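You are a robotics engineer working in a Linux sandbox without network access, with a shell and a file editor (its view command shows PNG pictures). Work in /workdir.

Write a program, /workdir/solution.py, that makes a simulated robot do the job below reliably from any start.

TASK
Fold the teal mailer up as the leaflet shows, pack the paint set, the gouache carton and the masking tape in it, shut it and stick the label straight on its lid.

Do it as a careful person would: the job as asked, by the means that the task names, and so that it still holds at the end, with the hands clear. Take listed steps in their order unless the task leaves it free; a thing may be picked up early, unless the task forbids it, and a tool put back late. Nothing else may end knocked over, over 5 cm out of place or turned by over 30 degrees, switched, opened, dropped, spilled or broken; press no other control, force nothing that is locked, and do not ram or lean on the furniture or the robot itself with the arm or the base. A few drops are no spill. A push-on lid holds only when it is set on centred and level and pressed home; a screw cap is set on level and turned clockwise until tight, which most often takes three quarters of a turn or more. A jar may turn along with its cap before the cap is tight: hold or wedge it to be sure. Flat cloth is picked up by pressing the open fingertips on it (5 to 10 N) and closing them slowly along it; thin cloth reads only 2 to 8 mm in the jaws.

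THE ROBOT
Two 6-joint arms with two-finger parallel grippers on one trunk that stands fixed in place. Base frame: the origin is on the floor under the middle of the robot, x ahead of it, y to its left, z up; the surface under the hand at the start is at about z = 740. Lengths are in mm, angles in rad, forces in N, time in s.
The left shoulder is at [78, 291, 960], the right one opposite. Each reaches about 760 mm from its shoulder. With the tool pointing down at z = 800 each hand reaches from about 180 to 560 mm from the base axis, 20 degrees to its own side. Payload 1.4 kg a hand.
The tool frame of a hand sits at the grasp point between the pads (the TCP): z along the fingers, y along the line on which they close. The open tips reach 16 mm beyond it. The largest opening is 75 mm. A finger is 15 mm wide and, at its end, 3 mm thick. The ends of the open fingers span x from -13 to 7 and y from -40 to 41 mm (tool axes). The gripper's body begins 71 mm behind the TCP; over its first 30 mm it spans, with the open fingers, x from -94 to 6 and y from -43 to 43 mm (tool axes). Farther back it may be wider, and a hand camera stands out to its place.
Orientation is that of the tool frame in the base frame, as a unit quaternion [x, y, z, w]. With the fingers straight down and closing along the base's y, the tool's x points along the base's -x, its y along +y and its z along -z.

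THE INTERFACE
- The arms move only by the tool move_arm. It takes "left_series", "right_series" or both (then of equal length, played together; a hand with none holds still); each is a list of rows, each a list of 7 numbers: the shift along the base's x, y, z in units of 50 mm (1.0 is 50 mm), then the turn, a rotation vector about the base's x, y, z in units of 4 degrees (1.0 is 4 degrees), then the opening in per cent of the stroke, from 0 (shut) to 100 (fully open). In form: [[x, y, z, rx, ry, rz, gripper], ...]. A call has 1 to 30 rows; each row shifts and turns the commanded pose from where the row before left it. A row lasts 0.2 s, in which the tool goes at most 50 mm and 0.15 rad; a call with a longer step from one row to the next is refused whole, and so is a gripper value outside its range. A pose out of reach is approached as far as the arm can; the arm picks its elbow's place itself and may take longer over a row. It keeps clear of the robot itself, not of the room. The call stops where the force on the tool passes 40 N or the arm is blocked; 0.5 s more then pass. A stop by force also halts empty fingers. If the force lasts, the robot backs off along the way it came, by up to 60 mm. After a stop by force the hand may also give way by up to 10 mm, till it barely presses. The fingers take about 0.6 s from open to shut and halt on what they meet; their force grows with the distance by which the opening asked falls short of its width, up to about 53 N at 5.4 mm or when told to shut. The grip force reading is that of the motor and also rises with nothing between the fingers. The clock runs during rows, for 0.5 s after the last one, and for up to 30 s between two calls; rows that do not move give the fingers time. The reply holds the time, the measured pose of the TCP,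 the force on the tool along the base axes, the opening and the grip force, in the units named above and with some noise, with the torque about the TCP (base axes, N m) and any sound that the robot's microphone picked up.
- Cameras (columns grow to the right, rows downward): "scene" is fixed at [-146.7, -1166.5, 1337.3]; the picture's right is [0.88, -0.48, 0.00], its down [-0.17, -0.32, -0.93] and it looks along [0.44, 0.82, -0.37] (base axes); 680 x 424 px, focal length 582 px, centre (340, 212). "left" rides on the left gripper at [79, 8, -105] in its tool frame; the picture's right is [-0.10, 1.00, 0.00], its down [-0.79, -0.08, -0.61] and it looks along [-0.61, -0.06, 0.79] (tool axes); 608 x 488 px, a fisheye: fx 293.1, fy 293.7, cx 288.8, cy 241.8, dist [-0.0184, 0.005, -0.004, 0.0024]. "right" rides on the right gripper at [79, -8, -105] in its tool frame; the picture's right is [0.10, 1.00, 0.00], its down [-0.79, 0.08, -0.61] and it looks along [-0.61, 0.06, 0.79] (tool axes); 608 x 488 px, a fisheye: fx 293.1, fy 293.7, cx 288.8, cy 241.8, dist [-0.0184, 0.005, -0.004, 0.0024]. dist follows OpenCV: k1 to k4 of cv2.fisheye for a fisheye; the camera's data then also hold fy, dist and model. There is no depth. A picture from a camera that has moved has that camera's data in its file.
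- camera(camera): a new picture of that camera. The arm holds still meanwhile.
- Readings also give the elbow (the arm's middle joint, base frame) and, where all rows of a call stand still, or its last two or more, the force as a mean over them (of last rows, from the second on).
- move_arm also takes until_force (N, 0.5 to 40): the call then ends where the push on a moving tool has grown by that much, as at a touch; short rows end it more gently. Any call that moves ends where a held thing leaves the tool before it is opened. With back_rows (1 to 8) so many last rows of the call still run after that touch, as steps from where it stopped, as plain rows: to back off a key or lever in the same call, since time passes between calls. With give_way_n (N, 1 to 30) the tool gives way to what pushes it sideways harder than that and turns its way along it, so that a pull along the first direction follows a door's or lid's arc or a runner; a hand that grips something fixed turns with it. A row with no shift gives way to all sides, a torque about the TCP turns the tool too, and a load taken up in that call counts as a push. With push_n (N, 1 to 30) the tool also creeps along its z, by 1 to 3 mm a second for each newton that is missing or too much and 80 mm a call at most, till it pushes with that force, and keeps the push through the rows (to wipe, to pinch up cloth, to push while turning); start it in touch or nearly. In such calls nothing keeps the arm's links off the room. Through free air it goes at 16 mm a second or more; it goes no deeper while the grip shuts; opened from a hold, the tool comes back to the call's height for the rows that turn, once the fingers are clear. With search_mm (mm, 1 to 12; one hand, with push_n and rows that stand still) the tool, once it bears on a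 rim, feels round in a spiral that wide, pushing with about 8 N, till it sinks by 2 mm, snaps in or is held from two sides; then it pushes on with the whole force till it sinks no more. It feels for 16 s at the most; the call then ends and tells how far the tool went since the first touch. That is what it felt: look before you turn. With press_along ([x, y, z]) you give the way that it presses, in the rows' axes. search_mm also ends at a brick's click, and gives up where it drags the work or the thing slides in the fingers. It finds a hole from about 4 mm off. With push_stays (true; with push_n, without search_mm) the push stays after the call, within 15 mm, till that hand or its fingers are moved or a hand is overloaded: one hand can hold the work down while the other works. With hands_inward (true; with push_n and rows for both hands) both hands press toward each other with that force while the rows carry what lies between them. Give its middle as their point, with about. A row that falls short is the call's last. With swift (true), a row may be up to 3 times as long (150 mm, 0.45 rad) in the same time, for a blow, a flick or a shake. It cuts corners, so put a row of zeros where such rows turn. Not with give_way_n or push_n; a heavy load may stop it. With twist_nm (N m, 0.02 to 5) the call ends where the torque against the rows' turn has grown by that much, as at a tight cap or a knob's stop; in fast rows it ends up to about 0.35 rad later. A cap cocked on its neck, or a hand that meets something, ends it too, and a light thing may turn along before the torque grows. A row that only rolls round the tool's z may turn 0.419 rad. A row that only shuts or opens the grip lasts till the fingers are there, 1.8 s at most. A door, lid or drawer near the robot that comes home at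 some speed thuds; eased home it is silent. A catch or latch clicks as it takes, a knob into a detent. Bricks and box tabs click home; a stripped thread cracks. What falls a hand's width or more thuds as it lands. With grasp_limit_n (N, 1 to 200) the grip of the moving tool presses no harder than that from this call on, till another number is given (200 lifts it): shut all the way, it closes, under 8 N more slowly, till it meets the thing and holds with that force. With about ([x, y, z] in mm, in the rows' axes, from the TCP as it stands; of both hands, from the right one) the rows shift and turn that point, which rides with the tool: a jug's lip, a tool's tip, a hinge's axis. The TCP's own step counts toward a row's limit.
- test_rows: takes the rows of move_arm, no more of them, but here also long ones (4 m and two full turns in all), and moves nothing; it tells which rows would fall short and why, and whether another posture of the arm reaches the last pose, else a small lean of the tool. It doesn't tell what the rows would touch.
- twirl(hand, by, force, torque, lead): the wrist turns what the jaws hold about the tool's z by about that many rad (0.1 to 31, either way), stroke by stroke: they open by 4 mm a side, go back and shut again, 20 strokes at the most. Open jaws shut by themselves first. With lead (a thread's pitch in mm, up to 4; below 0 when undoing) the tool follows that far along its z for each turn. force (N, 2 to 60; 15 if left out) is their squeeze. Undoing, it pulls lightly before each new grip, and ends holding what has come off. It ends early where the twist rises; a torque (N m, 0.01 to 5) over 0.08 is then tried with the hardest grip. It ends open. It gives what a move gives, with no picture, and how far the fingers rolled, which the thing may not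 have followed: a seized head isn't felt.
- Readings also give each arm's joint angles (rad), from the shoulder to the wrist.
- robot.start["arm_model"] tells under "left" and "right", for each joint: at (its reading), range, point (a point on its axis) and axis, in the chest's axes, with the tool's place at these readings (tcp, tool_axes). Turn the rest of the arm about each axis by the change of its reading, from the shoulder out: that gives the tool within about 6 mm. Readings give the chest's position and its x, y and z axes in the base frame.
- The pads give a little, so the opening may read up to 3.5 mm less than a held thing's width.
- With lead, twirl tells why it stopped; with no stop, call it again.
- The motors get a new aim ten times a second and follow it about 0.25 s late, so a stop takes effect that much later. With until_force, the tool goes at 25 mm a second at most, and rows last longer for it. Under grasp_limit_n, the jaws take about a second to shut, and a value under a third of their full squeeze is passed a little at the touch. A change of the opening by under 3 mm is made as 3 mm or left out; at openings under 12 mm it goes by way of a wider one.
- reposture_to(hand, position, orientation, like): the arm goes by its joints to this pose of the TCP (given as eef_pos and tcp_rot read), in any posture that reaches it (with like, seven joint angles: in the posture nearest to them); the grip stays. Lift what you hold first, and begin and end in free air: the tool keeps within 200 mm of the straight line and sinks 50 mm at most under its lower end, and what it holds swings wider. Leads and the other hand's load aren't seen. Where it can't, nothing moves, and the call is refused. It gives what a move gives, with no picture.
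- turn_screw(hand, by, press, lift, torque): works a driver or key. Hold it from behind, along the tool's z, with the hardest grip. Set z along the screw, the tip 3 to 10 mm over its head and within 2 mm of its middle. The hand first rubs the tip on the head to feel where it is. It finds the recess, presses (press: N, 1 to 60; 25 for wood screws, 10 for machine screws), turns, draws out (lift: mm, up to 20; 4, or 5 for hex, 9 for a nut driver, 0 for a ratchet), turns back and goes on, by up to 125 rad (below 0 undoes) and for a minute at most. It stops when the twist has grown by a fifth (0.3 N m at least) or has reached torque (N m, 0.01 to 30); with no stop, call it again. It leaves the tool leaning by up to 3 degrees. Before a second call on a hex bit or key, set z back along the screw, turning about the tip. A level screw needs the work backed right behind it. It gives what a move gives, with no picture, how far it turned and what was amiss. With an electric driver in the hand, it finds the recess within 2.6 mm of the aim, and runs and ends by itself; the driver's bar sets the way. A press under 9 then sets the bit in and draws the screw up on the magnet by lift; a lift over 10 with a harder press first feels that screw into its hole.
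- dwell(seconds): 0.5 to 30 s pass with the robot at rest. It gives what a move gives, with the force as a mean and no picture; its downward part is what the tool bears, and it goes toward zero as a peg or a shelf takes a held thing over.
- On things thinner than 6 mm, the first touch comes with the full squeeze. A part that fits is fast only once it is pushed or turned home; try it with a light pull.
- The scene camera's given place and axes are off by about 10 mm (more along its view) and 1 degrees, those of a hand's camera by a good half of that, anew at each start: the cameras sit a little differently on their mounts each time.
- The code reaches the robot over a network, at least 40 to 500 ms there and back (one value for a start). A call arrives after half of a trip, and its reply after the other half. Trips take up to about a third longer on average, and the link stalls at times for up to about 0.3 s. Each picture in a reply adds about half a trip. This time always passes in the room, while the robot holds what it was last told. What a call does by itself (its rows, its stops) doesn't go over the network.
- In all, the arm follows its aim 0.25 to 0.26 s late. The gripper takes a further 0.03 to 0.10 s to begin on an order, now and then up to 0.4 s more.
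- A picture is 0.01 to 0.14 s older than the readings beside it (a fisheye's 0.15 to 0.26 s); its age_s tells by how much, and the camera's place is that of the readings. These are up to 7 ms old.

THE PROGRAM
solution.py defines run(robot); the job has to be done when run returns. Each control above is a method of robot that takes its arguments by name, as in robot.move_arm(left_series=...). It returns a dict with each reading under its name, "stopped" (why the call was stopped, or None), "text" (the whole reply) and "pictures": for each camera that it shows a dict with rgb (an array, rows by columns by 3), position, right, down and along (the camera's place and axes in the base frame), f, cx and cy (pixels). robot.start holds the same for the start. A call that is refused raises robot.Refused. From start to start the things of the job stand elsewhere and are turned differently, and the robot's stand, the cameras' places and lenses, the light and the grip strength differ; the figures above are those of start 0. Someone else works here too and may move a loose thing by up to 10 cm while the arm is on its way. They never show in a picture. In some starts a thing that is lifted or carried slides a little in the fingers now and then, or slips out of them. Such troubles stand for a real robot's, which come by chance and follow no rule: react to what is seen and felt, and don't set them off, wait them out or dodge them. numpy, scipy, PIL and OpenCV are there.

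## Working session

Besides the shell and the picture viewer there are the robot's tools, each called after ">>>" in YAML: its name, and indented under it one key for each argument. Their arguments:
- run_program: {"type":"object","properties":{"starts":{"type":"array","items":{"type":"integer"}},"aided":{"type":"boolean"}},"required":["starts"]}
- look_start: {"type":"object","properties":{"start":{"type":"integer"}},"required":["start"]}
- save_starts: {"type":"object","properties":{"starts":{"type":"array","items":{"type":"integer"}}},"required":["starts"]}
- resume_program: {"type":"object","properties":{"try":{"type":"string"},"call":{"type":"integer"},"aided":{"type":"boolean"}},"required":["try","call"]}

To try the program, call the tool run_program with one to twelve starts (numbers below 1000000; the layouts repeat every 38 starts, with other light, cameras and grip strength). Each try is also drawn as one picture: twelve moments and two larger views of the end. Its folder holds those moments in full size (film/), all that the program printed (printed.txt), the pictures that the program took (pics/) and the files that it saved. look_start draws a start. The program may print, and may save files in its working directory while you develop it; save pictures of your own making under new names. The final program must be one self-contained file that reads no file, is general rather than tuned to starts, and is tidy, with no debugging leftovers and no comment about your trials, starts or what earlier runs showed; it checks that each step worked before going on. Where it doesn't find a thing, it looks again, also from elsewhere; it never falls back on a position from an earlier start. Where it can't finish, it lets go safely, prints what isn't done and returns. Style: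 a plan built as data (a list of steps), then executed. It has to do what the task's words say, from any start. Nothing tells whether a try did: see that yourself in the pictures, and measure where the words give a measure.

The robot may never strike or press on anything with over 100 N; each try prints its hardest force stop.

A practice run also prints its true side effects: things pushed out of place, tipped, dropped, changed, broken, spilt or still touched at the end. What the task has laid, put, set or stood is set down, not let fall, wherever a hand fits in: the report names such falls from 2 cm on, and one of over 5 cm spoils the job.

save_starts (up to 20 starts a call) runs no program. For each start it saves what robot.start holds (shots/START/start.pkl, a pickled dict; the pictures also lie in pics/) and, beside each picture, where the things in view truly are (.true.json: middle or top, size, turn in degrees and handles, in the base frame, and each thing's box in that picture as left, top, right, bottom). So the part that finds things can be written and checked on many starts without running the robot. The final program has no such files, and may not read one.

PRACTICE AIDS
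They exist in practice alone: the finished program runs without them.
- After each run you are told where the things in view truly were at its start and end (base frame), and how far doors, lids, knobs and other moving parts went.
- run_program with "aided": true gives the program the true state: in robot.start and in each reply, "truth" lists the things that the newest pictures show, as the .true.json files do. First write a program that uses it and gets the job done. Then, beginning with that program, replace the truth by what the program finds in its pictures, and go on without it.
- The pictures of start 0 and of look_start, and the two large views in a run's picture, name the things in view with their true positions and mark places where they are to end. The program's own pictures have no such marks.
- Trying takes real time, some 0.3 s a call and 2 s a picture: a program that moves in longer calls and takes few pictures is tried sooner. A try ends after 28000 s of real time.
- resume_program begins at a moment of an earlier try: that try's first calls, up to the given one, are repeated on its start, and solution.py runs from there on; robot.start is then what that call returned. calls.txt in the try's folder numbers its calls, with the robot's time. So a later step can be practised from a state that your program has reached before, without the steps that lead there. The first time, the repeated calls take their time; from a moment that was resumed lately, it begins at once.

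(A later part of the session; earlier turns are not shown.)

```bash
cd /workdir/v2; cat c6.py y1.py
```

```text
NOOKS = {'notch': ((0, -107, 0), (0, -1, 0))}
for s in SIDES:
    NOOKS['front', s] = ((s * 146, -59, 0), (s * 0.8, -0.6, 0))
    NOOKS['back', s] = ((s * 146, 59, 0), (s * 0.8, 0.6, 0))
    NOOKS['flap', s] = ((s * 84, 221, 0), (s * 0.8, 0.6, 0))
PAIRS = [pair[::k] for s in SIDES for k in SIDES
         for pair in ((('front', s), ('back', -s)), (('flap', s), ('front', -s)), (('flap', s), 'notch'))]


def standing(arm, p):
    """The tool pose with the shut fingertips standing at p, leaning only as far as the reach demands."""
    d = (p - shoulder(arm))[:2]
    tilt = np.clip((norm(d) - 400) / 4.5, 0, 42)
    R = aim(heading(d), tilt, heading(-d) - 30 * arm.side)
    return pose(p + Z * 7 * sin(tilt) - R @ TIP, R)


def pair_score(pair,frames):
    P=np.array([apply(F,[NOOKS[k][0] for k in pair]) for F in frames]); r=np.hypot(P[...,0]-60,P[...,1]-[300,-300])
    return min((P[:,0,1]-P[:,1,1]).min(),230)-3*(np.maximum(r-520,0)+np.maximum(230-r,0)+np.maximum(285-P[...,0],0)).max(0).sum()


def carry(self, end, pair=None, squeeze=3.5, down=2):
    """Slides the blank to a new place between two fingertips that stand in opposite nooks of its outline."""
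    rig, start = self.rig, self.mailer.frame
    frames = [blend(start, end, t) for t in np.linspace(0, 1, 6)]
    pair = pair or max(PAIRS, key=lambda p: pair_score(p, frames))
    seats, outs = (np.array([NOOKS[k][i] for k in pair], float) for i in (0, 1))
    inward = np.outer(SIDES, unit(seats[1] - seats[0]))

    def ways(*stops):
        return {arm: [(standing(arm, apply(F, seat + out * off + Z * z)), F[:3, :3] @ d * force - Z * down * (z == 0), 0)
                      for F, off, z, force in stops] for arm, seat, out, d in zip(rig.arms, seats, outs, inward)}

    for arm, ((T, _, _),) in ways((start, 16, 40, 0)).items():
        arm.point, arm.grip = TIP, 0
        rig.travel(arm, [shifted(P, Z * max(0, TABLE + 110 - P[2, 3])) for P in (arm.goal(), T)] + [T])
    rig.move(ways((start, 16, 10, 0), (start, 16, 0, 0)), step=10, rest=1)
    rig.move(ways((start, 0, 0, squeeze)), step=6, rest=1)
    rig.move(ways(*[(F, 0, 0, squeeze) for F in frames[1:]]), step=15, rest=1)
    aimed = end
    for _ in range(3):
        tips, wanted = np.array([apply(arm.now(), TIP) for arm in rig.arms]), apply(end, seats)
        spin = turn(Z, wrap(heading(wanted[1] - wanted[0]) - heading(tips[1] - tips[0])))
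        error = shifted(about(tips.mean(0), spin), (wanted - tips).mean(0) * [1, 1, 0])
        if norm(apply(error, tips) - tips, axis=1).max() < 4:
            break
        aimed = error @ aimed
        rig.move(ways((aimed, 0, 0, squeeze)), step=10, rest=1)
    rig.move(ways((end, 0, 0, 0), (end, 16, 2, 0), (end, 16, 50, 0)), step=15)
    self.mailer.frame = end
Job.carry = carry


def sight(self, arm, free=(), choices=None):
    picture, mailer = self.rig.look(arm), self.mailer
    angles = dict(mailer.angles)
    if choices is not None:
        angles[free[0]] = best_angle(picture, mailer.frame, angles, free[0], choices)
    frame, angles, _, count = fit_silhouette([picture], mailer.frame, angles, free)
    say('sight', count, frame[:2, 3], round(yaw_of(frame), 1), {short(k): round(angles[k]) for k in free}, '|', SPY.state(True))
    if count >= 30:
        mailer.frame, mailer.angles = frame, angles
Job.sight = sight


def hold(self, hand, p, R, force, over=100, grip=0):
    hand.work_with(TIP)
    hand.go(np.r_[p, 14], R, over, grip=grip)
    hand.move((np.r_[p, BOARD], R, -Z), (np.r_[p, BOARD], R, np.array(force, float)), step=10, rest=1)
Job.hold = hold


def arc(crease, out, angle, r):
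    """A point r from a crease on the outer face of a panel at this angle, the face's normal and the way up the panel."""
    up = bearing(out) * cos(angle) + Z * sin(angle)
    normal = Z * cos(angle) - bearing(out) * sin(angle)
    return np.r_[crease, BOARD / 2] + up * r - normal * BOARD / 2, normal, up


def pad(R, out, opening):
    """The end of the pad of the finger that lies toward a bearing."""
    return TIP + Y * np.sign(R[:, 1] @ bearing(out)) * opening / 2


def swing(self, hand, crease, out, stops, force, most, strut=0):
    """Pushes a panel round its crease through stops (angle, radius, tool axes), as hard as it takes.

    Gives the angle that the fingertip came to while it was on the panel.
    """
    forces, reached = np.array([force, 0.0]), 0
    for k, (angle, r, R) in enumerate(stops + stops[-1:] * 4):
        p, *ways = arc(crease, out, angle, r)
        hand.move((p, R, (forces - [0, strut]) @ ways), step=max(6, r / 8))
        lag, ways = np.array(ways) @ (p - hand.tip()), np.array(ways) @ hand.axes().T
        note(angle, forces, lag)
        if strut and lag[1] > 2 * strut:
            break
        reached = angle - math.degrees(lag[0] / r)
        if k >= len(stops) - 1 and (lag[0] < 1.5 or forces[0] == most):
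            break
        forces += np.clip(0.8 * np.linalg.solve(ways @ hand.arm.give() @ ways.T, lag), -2, 3)
        forces[0] = np.clip(forces[0], 0, most)
        forces[1] = np.clip(forces[1], -0.4 * forces[0], 0.4 * forces[0]) * (not strut)
    return reached
Job.swing = swing


def prise(self, hand, crease, out, width, R, push, top, opening=45):
    """Presses a pad against a panel's cut edge and takes it up by friction."""
    edge, _, n = arc(crease, out, 0, width)
    hand.work_with(pad(R, out, opening))
    hand.go(edge + n * 10 + Z * 10, R, 60, grip=opening)
    hand.move((edge + n * 9, R, -3 * Z), (edge, R, -3 * n - 3 * Z), (edge, R, -push * n - 3 * Z), step=4, rest=1)
    hand.work_with(hand.point + R.T @ (edge - hand.tip()))
    reached = self.swing(hand, crease, out, [(a, width, R) for a in np.linspace(0, top, 6)[1:]], push / 6, push / 2, push)
    return reached
Job.prise = prise


def lean(inward, forward):
    """Tool axes with the camera to the front, pointing toward -x and toward +y by these angles."""
    return turn(Y, inward) @ aim(90, forward, 270)


def spot(name, angles, r, along):
    """A point r from a panel's crease on its outer face, the face's normal and the way up the panel."""
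    _, point, out, _ = PANELS[name]
    P, out = panel_pose(name, angles), np.r_[out, 0]
    return apply(P, np.r_[point, 0] + out * r + np.abs(np.cross(out, Z)) * along), P[:3, 2], P[:3, :3] @ out
def front(j,peak=163):
    h,L=j.hands(1); c=(-26,-56.5)
    j.hold(L,[-26,18],aim(270,50,180),[0,-5,-25]); 
    say(j.prise(h,c,270,54.5,aim(90,9,180),14,28)); R=h.goal()[1]; h.move((h.tip(),R),([-26,-131,h.tip()[2]],R)); ck('pried')
    R=lambda a:aim(90,np.interp(a,[90,150],[28,45]),180)
    h.work_with(pad(R(0),270,20)); h.go(np.array([-26,-121,12.]),R(0),30,back=0,grip=20)
    h.move(([-26,-121,2],R(0),-3*Z),([-26,-107,2],R(0),5*Y-2*Z),step=4,rest=1)
    say(j.swing(h,c,270,[(a,r,R(a)) for a,r in ((15,49),(30,47),(45,44),(65,42),(85,42),(105,42),(122,42),(136,42),(146,43),(155,44),(peak,45))],3,24)); ck('f')
    h.move(*[(arc(c,270,a,44)[0],R(a)) for a in (150,120,95,75)],([-26,-100,80],R(70)),step=12,rest=1)
    L.withdraw(60); j.park(L.arm); j.mailer.angles={'front':87,('front ear',1):-38,('front ear',-1):-38}; ck('front')
def back(j):
    h,L=j.hands(1); c=(0,56.5)
    j.hold(h,[0,-21],aim(90,11,180),[0,2,-20]); ck('held')
def back2(j):
    h,L=j.hands(1); c=(0,56.5)
    R=aim(270,14,180); say(j.prise(L,(0,95),90,172.5,R,5,38)); note(SPY.state(True)); L.move((L.tip(),R),(L.tip()+[0,50,-20],R)); ck('pried2')
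    R=aim(270,35,180); L.work_with(pad(R,90,40)); L.go(np.array([0,280,10.]),R,60,grip=40)
    L.move(([0,280,5],R),([0,250,5],R),step=5,rest=1)
    if L.tip()[1]>258: raise Trouble('not under')
    L.move(*[(arc(c,90,a,r)[0],R,arc(c,90,a,r)[1]) for a,r in ((5,192),(15,190),(30,188),(45,186),(60,186),(75,186),(88,186))],step=25,rest=1)
    R=aim(270,35,180)
    L.move(*[(arc(c,90,a,r)[0],R) for a,r in ((65,190),(45,195),(42,250))],step=25,rest=1)
    ck('let')
    L.work_with(TIP); R=lambda a:aim(270,np.interp(a,[55,120],[72,40]),180)
    L.move(([0,290,70],R(50)),grip=0); L.move(([0,140,28],R(50)),(arc(c,90,45,46)[0],R(50)),step=15)
    f=j.swing(L,c,90,[(a,47,R(a)) for a in (60,75,90,105,115,125,133,140)],3,14); ck('147')
    L.move(*[(arc(c,90,a,44)[0],R(a)) for a in (140,120,90,65)],([0,150,50],R(55)),([0,260,70],R(55)),step=12,rest=1)
    j.mailer.angles.update(back=74,lid=-12); h.withdraw(110); j.park(h.arm); ck('back')
PIN=np.array([-35,-56.5,32.]); PR=aim(0,25,180)
def slide(j,hand,end):
    m=j.mailer; hand.work_with(TIP); p,R=PIN,PR
    hand.go(p,R,260,back=45,grip=36); hand.move((p,R),grip=0,rest=4); m.angles['front']=90
    start=m.frame; stops=[]
    for t in np.linspace(0,1,5)[1:]:
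        m.frame=blend(start,end,t); stops+=hand.way((p,R,-Z))[hand.arm]
    j.rig.move({hand.arm:stops},step=12,rest=2); hand.push(-15*Z)
def ear(j,near,side,wall,top=172):
    A=j.mailer.angles; name=wall+' ear'; y=1 if wall=='back' else -1; b0=A.get((name,side),0)
    near.work_with(TIP)
    def at(b,f=0):
        p,n,up=spot((name,1),{**A,(name,1):b},36,y*84)
        R=lean(np.interp(b,[30,160],[45,25]),np.interp(b,[60,140],[30,42])) if y>0 else lean(25,np.interp(b,[-50,40,100,155],[5,18,18,0]))
        return p-n*np.interp(b,[b0,b0+60],[14,6]),R,n*f
    p,R,_=at(b0-20); near.go(p+([40,0,0] if y>0 else [0,-12,0]),R,110,back=0,grip=0)
    near.move((p,R),*[at(b,np.interp(b,[0,170],[1,3])) for b in np.linspace(b0,top,8)],step=10,rest=2); note(SPY.state(True))
    p,R,_=at(135); near.move(at(top),at(135),(p+[10,0,45],R),step=12,rest=1); A[name,side]=88
def drag(j,hand,side):
    hand.work_with(TIP); A=j.mailer.angles; wall=A['back']
    def at(a,f=0): return spot(('back ear',1),{'back':a,('back ear',1):90},31,56.5+15)[0]*[0,1,1]+[90,0,0],lean(0,np.interp(a,[60,90],[15,33])),-f*Z
    p,R,_=at(wall); hand.go(p+[7,0,0],R,110,back=50,grip=46)
    hand.move((p,R),grip=0,rest=7,grasp_limit_n=8)
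    hand.move(at(wall,1),at((wall+90)/2,4),at(92,7),step=4,rest=1); hand.push(-7*Z,grasp_limit_n=200,rest=3); hand.push(-14*Z); A['back']=90
def stand(j,near):
    R=lean(0,16); near.work_with(TIP)
    near.go(np.array([45,-95,45.]),R,110,back=0,grip=0)
    near.move(([45,-85,42],R),([45,-62,42],R,3*Y),step=6,rest=2); near.move(([45,-62,42],R),([45,-80,42],R),([45,-90,80],R),step=8)
def chain(a,b,c,r,y=-10,name='inner'):
    return spot((name,1),{('outer',1):a,('top',1):b,('inner',1):c},r,y)
def fork(x,z,w,tilt,f=(0,0,0),y=-5,fw=28):
    R=lean(tilt,fw); return np.array([x,y,z])+w/2*np.array([cos(tilt),0,-sin(tilt)]),R,np.array(f,float),w
def scoop(a,b,c,tilt,force,d=20,y=-5):
    e,n,up=chain(a,b,c,53,y); s=max(a+b+c,99-tilt)
    back=np.array([cos(s),0,sin(s)]); return e-d*back-3*np.cross(back,Y),lean(tilt,25),n*force
def under(j,side):
    near,far=j.hands(side); p,R=far.goal(); T=about(np.array([-93,0,0.]),turn(Y,-6))
    far.move((apply(T,p),T[:3,:3]@R,-6*Z),step=8,rest=2); Rn=lean(38,25)
    near.go(np.array([222,-5,14.]),Rn,110,back=20,grip=0)
    near.move(([222,-5,8],Rn),([192,-5,8],Rn,-X),step=5,rest=2)
    j.rig.move({**far.way((p,R,-14*Z)),**near.way(scoop(10,6,4,40,.7))},step=6,rest=2); ck('under')
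    for s in ((22,11,6,44,1.2),(38,15,8,46,1.5),(55,18,8,46,1.5),(72,20,8,44,2),(88,22,9,42,2)): near.move(scoop(*s),step=8)
    ck('up')
def roll(j,side):
    near,far=j.hands(side)
    for s in ((70,80,45,36,(-2,0,-1)),(58,68,53,32,(-2.5,0,-2)),(52,58,48,24,(-3,0,-3)),(53,45,43,14,(-3,0,-4)),(57,35,38,6,(-3,0,-4)),(65,28,30,2,(-3,0,-4)),(75,26,20,0,(-2,0,-3)),(85,26,10,0,(-1,0,-1))):
        near.move(fork(*s),step=5,rest=1)
    near.move(fork(85,26,10,0)[:2],grip=0,rest=3); ck('shut')
def reach(h,p,R,push=ZERO,tol=2,most=4,n=3,**k):
    f=np.zeros(3); p=np.array(p,float)
    for _ in range(n):
        h.move((p,R,push+f),rest=1,**k); lag=p-h.tip()
        if norm(lag)<tol: break
        f=f+np.linalg.solve(h.axes().T@h.arm.give()@h.axes(),lag)*.8; f*=min(1,most/norm(f))
    return lag
def pinch(j,side,over=110):
    _,h=j.hands(-side); h.go(PIN,PR,over,back=45,grip=36); h.move((PIN,PR),grip=0,rest=4); h.push(-15*Z); j.mailer.angles['front']=90
def unpinch(j,side):
    _,h=j.hands(-side); h.move((PIN,PR),step=8); h.move((PIN,PR),grip=36,rest=3); h.move((PIN+[-25,0,60],PR),(PIN+[-110,0,70],PR))
def under(j,side):
    near,far=j.hands(side); p,R=far.goal(); T=about(np.array([-93,0,0.]),turn(Y,-5))
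    far.move((apply(T,p),T[:3,:3]@R,-6*Z),step=8,rest=2); Rn=lean(42,25)
    near.go(np.array([222,-5,16.]),Rn,110,back=20,grip=0)
    near.move(([222,-5,11],Rn),([196,-5,10],Rn),step=5,rest=1)
    j.rig.move({**far.way((p,R,-14*Z)),**near.way(scoop(10,6,4,42,.7))},step=6,rest=2); ck('under')
    for s in ((22,11,6,44,1.2),(38,15,8,46,1.5),(55,18,8,46,1.5),(72,20,8,44,2),(88,22,9,42,2)): near.move(scoop(*s),step=8)
    ck('up')
def roll(j,side):
    near,far=j.hands(side); R=lean(0,28)
    for s in ((70,80,45,36,(-2,0,-1)),(58,68,53,32,(-2.5,0,-2)),(52,58,48,24,(-3,0,-3)),(53,45,43,14,(-3,0,-4)),(57,33,38,6,(-3,0,-4)),(63,22,32,2,(-3,0,-4)),(68,13,30,0,(-2,0,-3))):
        near.move(fork(*s),step=5,rest=1)
    near.move(([90,-5,13],R,-2*Z),grip=0,rest=5); ck('shut')
    near.move(([88,-5,13],R),grip=36,rest=2); near.withdraw(70); near.move(([90,-5,72],R),grip=0,rest=3)
    near.move(([90,-5,62],R,-2*Z),([90,-5,62],R,-8*Z),rest=2); near.move(([90,-5,62],R),([90,-15,78],R)); ck('latched')
WALL=np.array([90,-5,28.]); WR=lean(0,25)
def clamp(j,side):
    h,_=j.hands(side); h.go(WALL,WR,back=50,grip=40); h.move((WALL,WR),grip=0,rest=4); h.push(-12*Z)
def shove(j,hand,end):
    m=j.mailer; p,R=hand.goal(); start=m.frame; stops=[]
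    for t in np.linspace(0,1,5):
        m.frame=blend(start,end,t); stops+=hand.way((p,R,-Z))[hand.arm]
    j.rig.move({hand.arm:stops},step=12,rest=2); hand.push(-12*Z)
def let_go(h,w=36,d=70): h.move(h.goal(),step=8); h.move(h.goal(),grip=w,rest=3); h.withdraw(d)
def topgrip(j,side):
    A=j.mailer.angles; _,h=j.hands(-side); p,n,up=spot('flap',A,18,-30); R=aim(0,25,180)
    h.go(p+n*1.5,R,260,back=50,grip=60); h.move((p+n*1.5,R),grip=0,rest=5)
    A['lid']=80-A['back']; A['flap']=10; q=spot('flap',A,18,-30)[0]-1.5*Y
    h.move((q,R),step=8,rest=1); h.push(-12*spot('lid',A,50,0)[2])
def stroke(hand,stops,force,most):
    forces=np.array([force,0.])
    for k,(p,n,u,R) in enumerate(stops+stops[-1:]*3):
        hand.move((p,R,forces@[n,u]),step=8); lag=np.array([n,u])@(p-hand.tip()); ways=np.array([n,u])@hand.axes().T; note(forces,lag)
        if k>=len(stops)-1 and (lag[0]<1.5 or forces[0]==most): break
        forces+=np.clip(.8*np.linalg.solve(ways@hand.arm.give()@ways.T,lag),-2,3)
        forces[0]=np.clip(forces[0],0,most); forces[1]=np.clip(forces[1],-.4*forces[0],.4*forces[0])
def wing(j,side,top=172):
    near,far=j.hands(side); A=j.mailer.angles; near.work_with(TIP)
    def at(b):
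        p,n,up=spot(('wing',1),{**A,('wing',1):b},35,111.7+66)
        return p-n*np.interp(b,[0,60,130,170],[10,4,4,0]),n,up,lean(np.interp(b,[30,160],[40,28]),np.interp(b,[20,140],[15,42]))
    p,n,_,R=at(0); near.go(p-n*12+[40,0,0],R,150,back=0,grip=0); near.move((p-n*12,R))
    stroke(near,[at(b) for b in (10,35,60,85,110,130,150,top)],2,6)
    near.move(*[at(b)[::3] for b in (top,150,120,85)],(at(85)[0]+[50,-10,20],at(85)[3]),step=12,rest=1); A['wing',side]=90
def flap(j,h):
    A=j.mailer.angles
    def at(a,f,push=0):
        p,n,up=spot('flap',{'back':A['back'],'lid':a-A['back'],'flap':f},18,-30); return p+1.5*n,turn(X,a+f-90)@aim(0,25,180),n*0
    h.move(h.goal(),step=8)
    for s in ((70,45),(50,85),(32,118),(20,140),(15,150)): h.move(at(*s),step=12); note(s)
    h.move(at(32,118),at(52,82),step=12,rest=1); let_go(h,40,70); A.update(lid=-38,flap=80)
def flap(j,h,top=150):
    A=j.mailer.angles
    def at(a,f):
        p,n,up=spot('flap',{'back':A['back'],'lid':a-A['back'],'flap':f},18,-30); return p+1.5*n,turn(X,a+f-90)@aim(0,25,180)
    h.move(h.goal(),step=8)
    for s in ((70,45),(50,85),(35,115),(25,135),(20,top)): h.move(at(*s),step=12); note(s)
    h.move(at(35,115),at(55,80),step=12,rest=1); ck('folded'); let_go(h,40,70); A.update(lid=-20,flap=78)
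def rest_on_wall(j,side,y=-25):
    h,_=j.hands(side); R=lean(35,25); h.work_with(TIP+np.sign(R[0,1])*3*Y)
    h.go(np.array([91.,y,68]),R,110,back=40,grip=0); h.move(([91,y,59],R,-2*Z),([91,y,59],R,-9*Z),rest=2)
def lidfork(o,f,pitch,r=28,d=None,w=None):
    """lid open by o degrees; the rear pad on the lid, the front pad on the flap"""
    A={'back':90,'lid':90-o,'flap':f}; R=turn(X,pitch)@aim(0,20,180); across=turn(X,pitch)@Y
    if d is None:
        q=spot('flap',A,r,-15)[0]; p,n,up=spot('lid',A,0,-15); s=np.linalg.solve(np.c_[up,-across][1:],(q-p)[1:]); p=p+up*s[0]; w=-s[1] if s[1]<0 else s[1]
    else: p=spot('lid',A,109-d,-15)[0]
    return p-across*w/2,R,w
def close(j):
    _,h=j.hands(-1); h.work_with(TIP); o=90-j.mailer.angles['lid']
    p,R,w=lidfork(o+9,80,0,d=16,w=75); h.go(p,R,260,back=60,grip=75)
    for o,pitch,d,f in ((95,0,16,1),(80,0,16,1.5),(65,3,18,1.5),(52,8,22,1.5)):
        p,R,w=lidfork(o,80,pitch,d=d,w=75); h.move((p,R,f*spot('lid',{'back':90,'lid':90-o},0,0)[1],w),step=10); note(o)
    for o,f,pitch in ((44,95,10),(38,110,13),(31,112,16),(24,112,19),(18,108,22)):
        p,R,w=lidfork(o,f,pitch); h.move((p,R,np.array([0,1.5,-1.5]),w),step=6,rest=2); note(o,f,w)
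    ck('in'); d=45
    for o,w,f in ((16,75,2),(8,75,3),(0,75,4),(0,75,10)):
        p,R,w=lidfork(o,90,22,d=d-(16-o)/2,w=w); h.move((p,R,-f*Z,w),step=6,rest=2); note(o)
    ck('down'); h.withdraw(70)
def clamp(j,side,p=(90,-25,38),R=lean(4,38)):
    h,_=j.hands(side); p=np.array(p,float); h.go(p,R,back=45,grip=36); h.move((p,R),grip=0,rest=4); h.push(-12*Z)
def clamp(j,side,p=(90,-33,40),R=lean(6,31)):
    h,_=j.hands(side); p=np.array(p,float); h.go(p,R,back=45,grip=36); h.move((p,R),grip=0,rest=4); h.push(-8*Z)
class Thing:
    def __init__(s,frame): s.frame=frame
def margin(arm,T):
    q,left=arm.solve(T,arm.rest); return -left if left>1 else min((q-arm.limits[0]).min(),(arm.limits[1]-q).min(),q[2]-.45)
def pick(j,name,limit,tilts=(12,20,28)):
    t=SPY.things[name]; arm=j.rig.left; F=j.gauge@on_table(*t['centre'][:2],t['yaw'])
    opts=[(min(.4,*(margin(arm,h.pose(Z*z,aim(0,tilt,180))) for z in (8,70)))-tilt/100,tilt,h) for tilt in tilts for yaw in range(0,360,30 if 'tape' in name else 180) for h in [Hand(j.rig,arm,Thing(nudged(F,[0,0,0,0,0,yaw])))]]
    b=j.hands(1)[1]
    if abs(b.goal()[0][0])<100: b.go(np.array([-230,-20,110.]),b.goal()[1],back=0)
    m,tilt,h=max(opts,key=lambda o:o[0]); note(m,tilt); R=aim(0,tilt,180); p=np.array([0,0,7.])
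    h.go(p+Z*35,R,150,back=0,grip=75); h.move((p,R),step=10,rest=1); h.move((p,R),grip=0,rest=7,grasp_limit_n=limit); arm.holding=True
    z=h.tip()[2]; h.move((p+Z*110,R)); return R,z
def put(j,name,R,z,x,y):
    _,h=j.hands(1); p=np.array([x,y,z+BOARD]); w=h.arm.width
    h.go(np.array([-230,-20,110.]),R,110,back=0); h.go(p+Z*75,R,back=0); h.move((p+Z*12,R),step=12,rest=1); h.move((p,R,-Z),step=4,rest=1); h.arm.holding=False
    h.move((p,R),grip=w+7,rest=5); h.move((p+Z*80,R),step=12); say(name,apply(inv(true_frame()),SPY.things[name]['centre']),SPY.things[name]['yaw'])
def nudge(j,x,y0,y1):
    _,h=j.hands(1); R=turn(X,12)@aim(0,12,180)
    h.go(np.array([x,y0,80.]),R,back=0,grip=0); h.move(([x,y0,12],R),step=12); h.move(([x,y1,12],R),step=5,rest=2); h.move(([x,y0,14],R),([x,y0,90],R),step=12)
def lower(j):
    _,h=j.hands(-1); h.work_with(TIP); R=aim(0,22,180); a0=j.mailer.angles['lid']
    def at(a,off=0):
        p,n,up=spot('lid',{'back':90,'lid':a},np.interp(a,[0,75],[94,72]),-10); return p-n*(off+np.interp(a,[-35,0,50,80],[17,5,3,0])),R
    h.go(*at(a0,16),250,back=50,grip=0); h.move(*[at(a) for a in np.linspace(a0,76,9)],step=12,rest=1); ck('lowered')
    h.move(*[at(a) for a in (60,45,30)],(at(30)[0]+[-10,0,50],R),step=15); j.mailer.angles['lid']=38
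def tuck(j):
    _,h=j.hands(-1); h.work_with(TIP); w=42
    def at(y,z,pitch,w=w,push=0): return np.array([-10,y,z])+turn(X,pitch)@Y*w/2,turn(X,pitch)@aim(0,18,180),-Z*push,w
    h.go(*at(-42,150,0)[:2],back=20,grip=w)
    for s in ((-42,125,2),(-42,110,5),(-42,95,10),(-43,80,14),(-45,69,15),(-49,62,14)): h.move(at(*s,push=2),step=5,rest=1)
    ck('in')
    def rear(y,z,pitch,push): return np.array([-10,y,z])-turn(X,pitch)@Y*37.5,turn(X,pitch)@aim(0,18,180),-Z*push,75
    h.move(rear(-10,72,16,2),step=4,rest=2); h.move(rear(-22,64,16,3),rear(-30,58,16,4),step=4,rest=2); h.move(rear(-30,58,16,9),rest=2); ck('down')
    h.move(rear(-30,58,16,0),rear(-30,80,16,0),step=8); h.move(rear(-30,140,16,0),rest=5)
def lower(j):
    _,h=j.hands(-1); h.work_with(TIP); a0=j.mailer.angles['lid']
    def at(a,off=0):
        p,n,up=spot('lid',{'back':90,'lid':a},np.interp(a,[-35,0,75],[101,94,72]),np.interp(a,[-30,30],[-35,-15]))
        return p+Y*off-n*np.interp(a,[-35,0,50,80],[13,7,3,0]),turn(X,np.interp(a,[-30,20],[12,0]))@aim(0,np.interp(a,[-30,60],[42,28]),180)
    h.go(*at(a0,14),200,back=70,grip=0); ck('behind')
    for a in np.linspace(a0,76,9): h.move(at(a),step=12); note(round(a))
    h.move(at(76),rest=25); ck('lowered')
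    h.move(*[at(a) for a in (60,45,30)],(at(30)[0]+[-10,0,50],at(30)[1]),step=15); j.mailer.angles['lid']=38
_pick=pick
def pick(j,name,limit):
    for _ in range(3):
        try: return _pick(j,name,limit)
        except Trouble as e:
            say('slip'); a=j.rig.left; a.holding=False; a.grip=75; j.rig.travel(a,[shifted(a.goal(),Z*30)])
    raise Trouble('no')
def lidat(a,off=0,r=None,push=0):
    p,n,up=spot('lid',{'back':90,'lid':a},r or np.interp(a,[-35,0,60],[101,94,70]),np.interp(a,[-30,30],[-30,-20]))
    return p+Y*off-n*np.interp(a,[-35,0,50,80],[13,7,3,0]),turn(X,np.interp(a,[-30,20],[12,0]))@aim(0,np.interp(a,[-30,60],[42,38]),180),n*push
SR=turn(X,35)@aim(0,30,180)
def shut(j):
    _,h=j.hands(-1); _,L=j.hands(1); h.work_with(TIP); L.work_with(TIP); a0=j.mailer.angles['lid']
    L.go(np.array([10,-72,42.]),SR,110,back=30,grip=0); L.move(([10,-62,42],SR),step=5,rest=1); ck('stop')
    for a in np.linspace(a0,58,8): h.move(lidat(a,push=1),step=12); note(round(a))
    h.move(lidat(58,push=1.5),rest=10); ck('lowered')
    L.move(([10,-74,44],SR),([10,-74,76],SR),step=8); L.move(([10,-48,76],SR,Y),step=4,rest=2); ck('pushed')
    for a,y,z in ((65,-49,70),(72,-51,66),(78,-54,64)):
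        j.rig.move({**h.way(lidat(a,push=2)),**L.way(([10,y,z],SR,Y))},step=4,rest=2)
    ck('in'); L.move(([10,-80,70],SR)); L.withdraw(50)
    h.move(lidat(90,push=3),step=4,rest=2); h.move(lidat(90,push=9),rest=20); ck('down')
    h.move(lidat(90),lidat(80),lidat(65),lidat(50),step=6,rest=5); h.withdraw(60)
def flapat(a,f,r,x=10):
    p,n,up=spot('flap',{'back':90,'lid':a,'flap':f},r,x); return p-3*n,SR,n
def together(j,steps,tol=2):
    """steps: {hand:(p,R,n)}; each hand pushes along n as hard as it takes"""
    F={}
    for step in steps:
        for k in range(4):
            ways={}
            for h,(p,R,n) in step.items(): F.setdefault(h,np.zeros(3)); ways.update(h.way((p,R,F[h])))
            j.rig.move(ways,step=5,rest=1); worst=0
            for h,(p,R,n) in step.items():
                lag=p-h.tip(); worst=max(worst,lag@n); d=.7*np.linalg.solve(h.axes().T@h.arm.give()@h.axes(),lag); F[h]=F[h]+d*min(1,2/norm(d)); F[h]*=min(1,8/norm(F[h]))
            if worst<tol: break
def lid2(a,r=70):
    p,R,_=lidat(a,r=r); return p,R,spot('lid',{'back':90,'lid':a},0,0)[1]
def shut2(j):
    _,h=j.hands(-1); _,L=j.hands(1); h.work_with(TIP); L.work_with(TIP)
    h.go(*lidat(42,r=70)[:2],back=30,grip=0); L.go(np.array([10,-92,100.]),SR,110,back=30,grip=0)
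    together(j,[{h:lid2(a),L:(np.array([10,-92,100.]),SR,ZERO)} for a in (52,58)]+[{h:lid2(a),L:flapat(a,f,r)} for a,f,r in ((58,72,30),(58,90,30),(58,110,30),(64,112,29),(70,112,26),(75,108,20))]); ck('in')
    p,R=L.goal(); L.move((p+[0,-25,8],R)); L.withdraw(50)
    h.move(lidat(90,r=80,push=4),step=4,rest=2); h.move(lidat(90,r=80,push=10),rest=20); ck('down')
    h.move(lidat(90,r=80),lidat(80,r=80),lidat(65,r=80),lidat(50,r=80),step=6,rest=5); h.withdraw(60)
def shut3(j):
    _,h=j.hands(-1); _,L=j.hands(1); h.work_with(TIP); L.work_with(TIP); a0=j.mailer.angles['lid']; f0=j.mailer.angles['flap']
    h.go(*lidat(a0,14)[:2],200,back=70,grip=0)
    L.go(np.array([10,-72,42.]),SR,110,back=30,grip=0); L.move(([10,-62,42],SR),step=5,rest=1); ck('stop')
    h.move(*[lidat(a,push=1) for a in np.linspace(a0,40,7)],step=12)
    together(j,[{h:lid2(a)} for a in (48,56)]); h.move((*h.goal(),h.axes().T@h.arm.push),rest=10); ck('lowered')
    L.move(([10,-80,46],SR),([10,-80,100],SR),step=10)
    together(j,[{h:lid2(a),L:flapat(a,f,r)} for a,f,r in ((58,f0,30),(60,106,30),(65,110,29),(70,108,26),(75,104,20))]); ck('in')
    p,R=L.goal(); L.move((p+[0,-25,8],R)); L.withdraw(50)
    h.move(lidat(90,r=80,push=3),step=4,rest=2); h.move(lidat(90,r=80,push=7),rest=2); h.move(lidat(90,r=80,push=12),rest=20); ck('down')
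    h.move(lidat(90,r=80),lidat(80,r=80),lidat(65,r=80),lidat(50,r=80),step=6,rest=5); h.withdraw(60)
```

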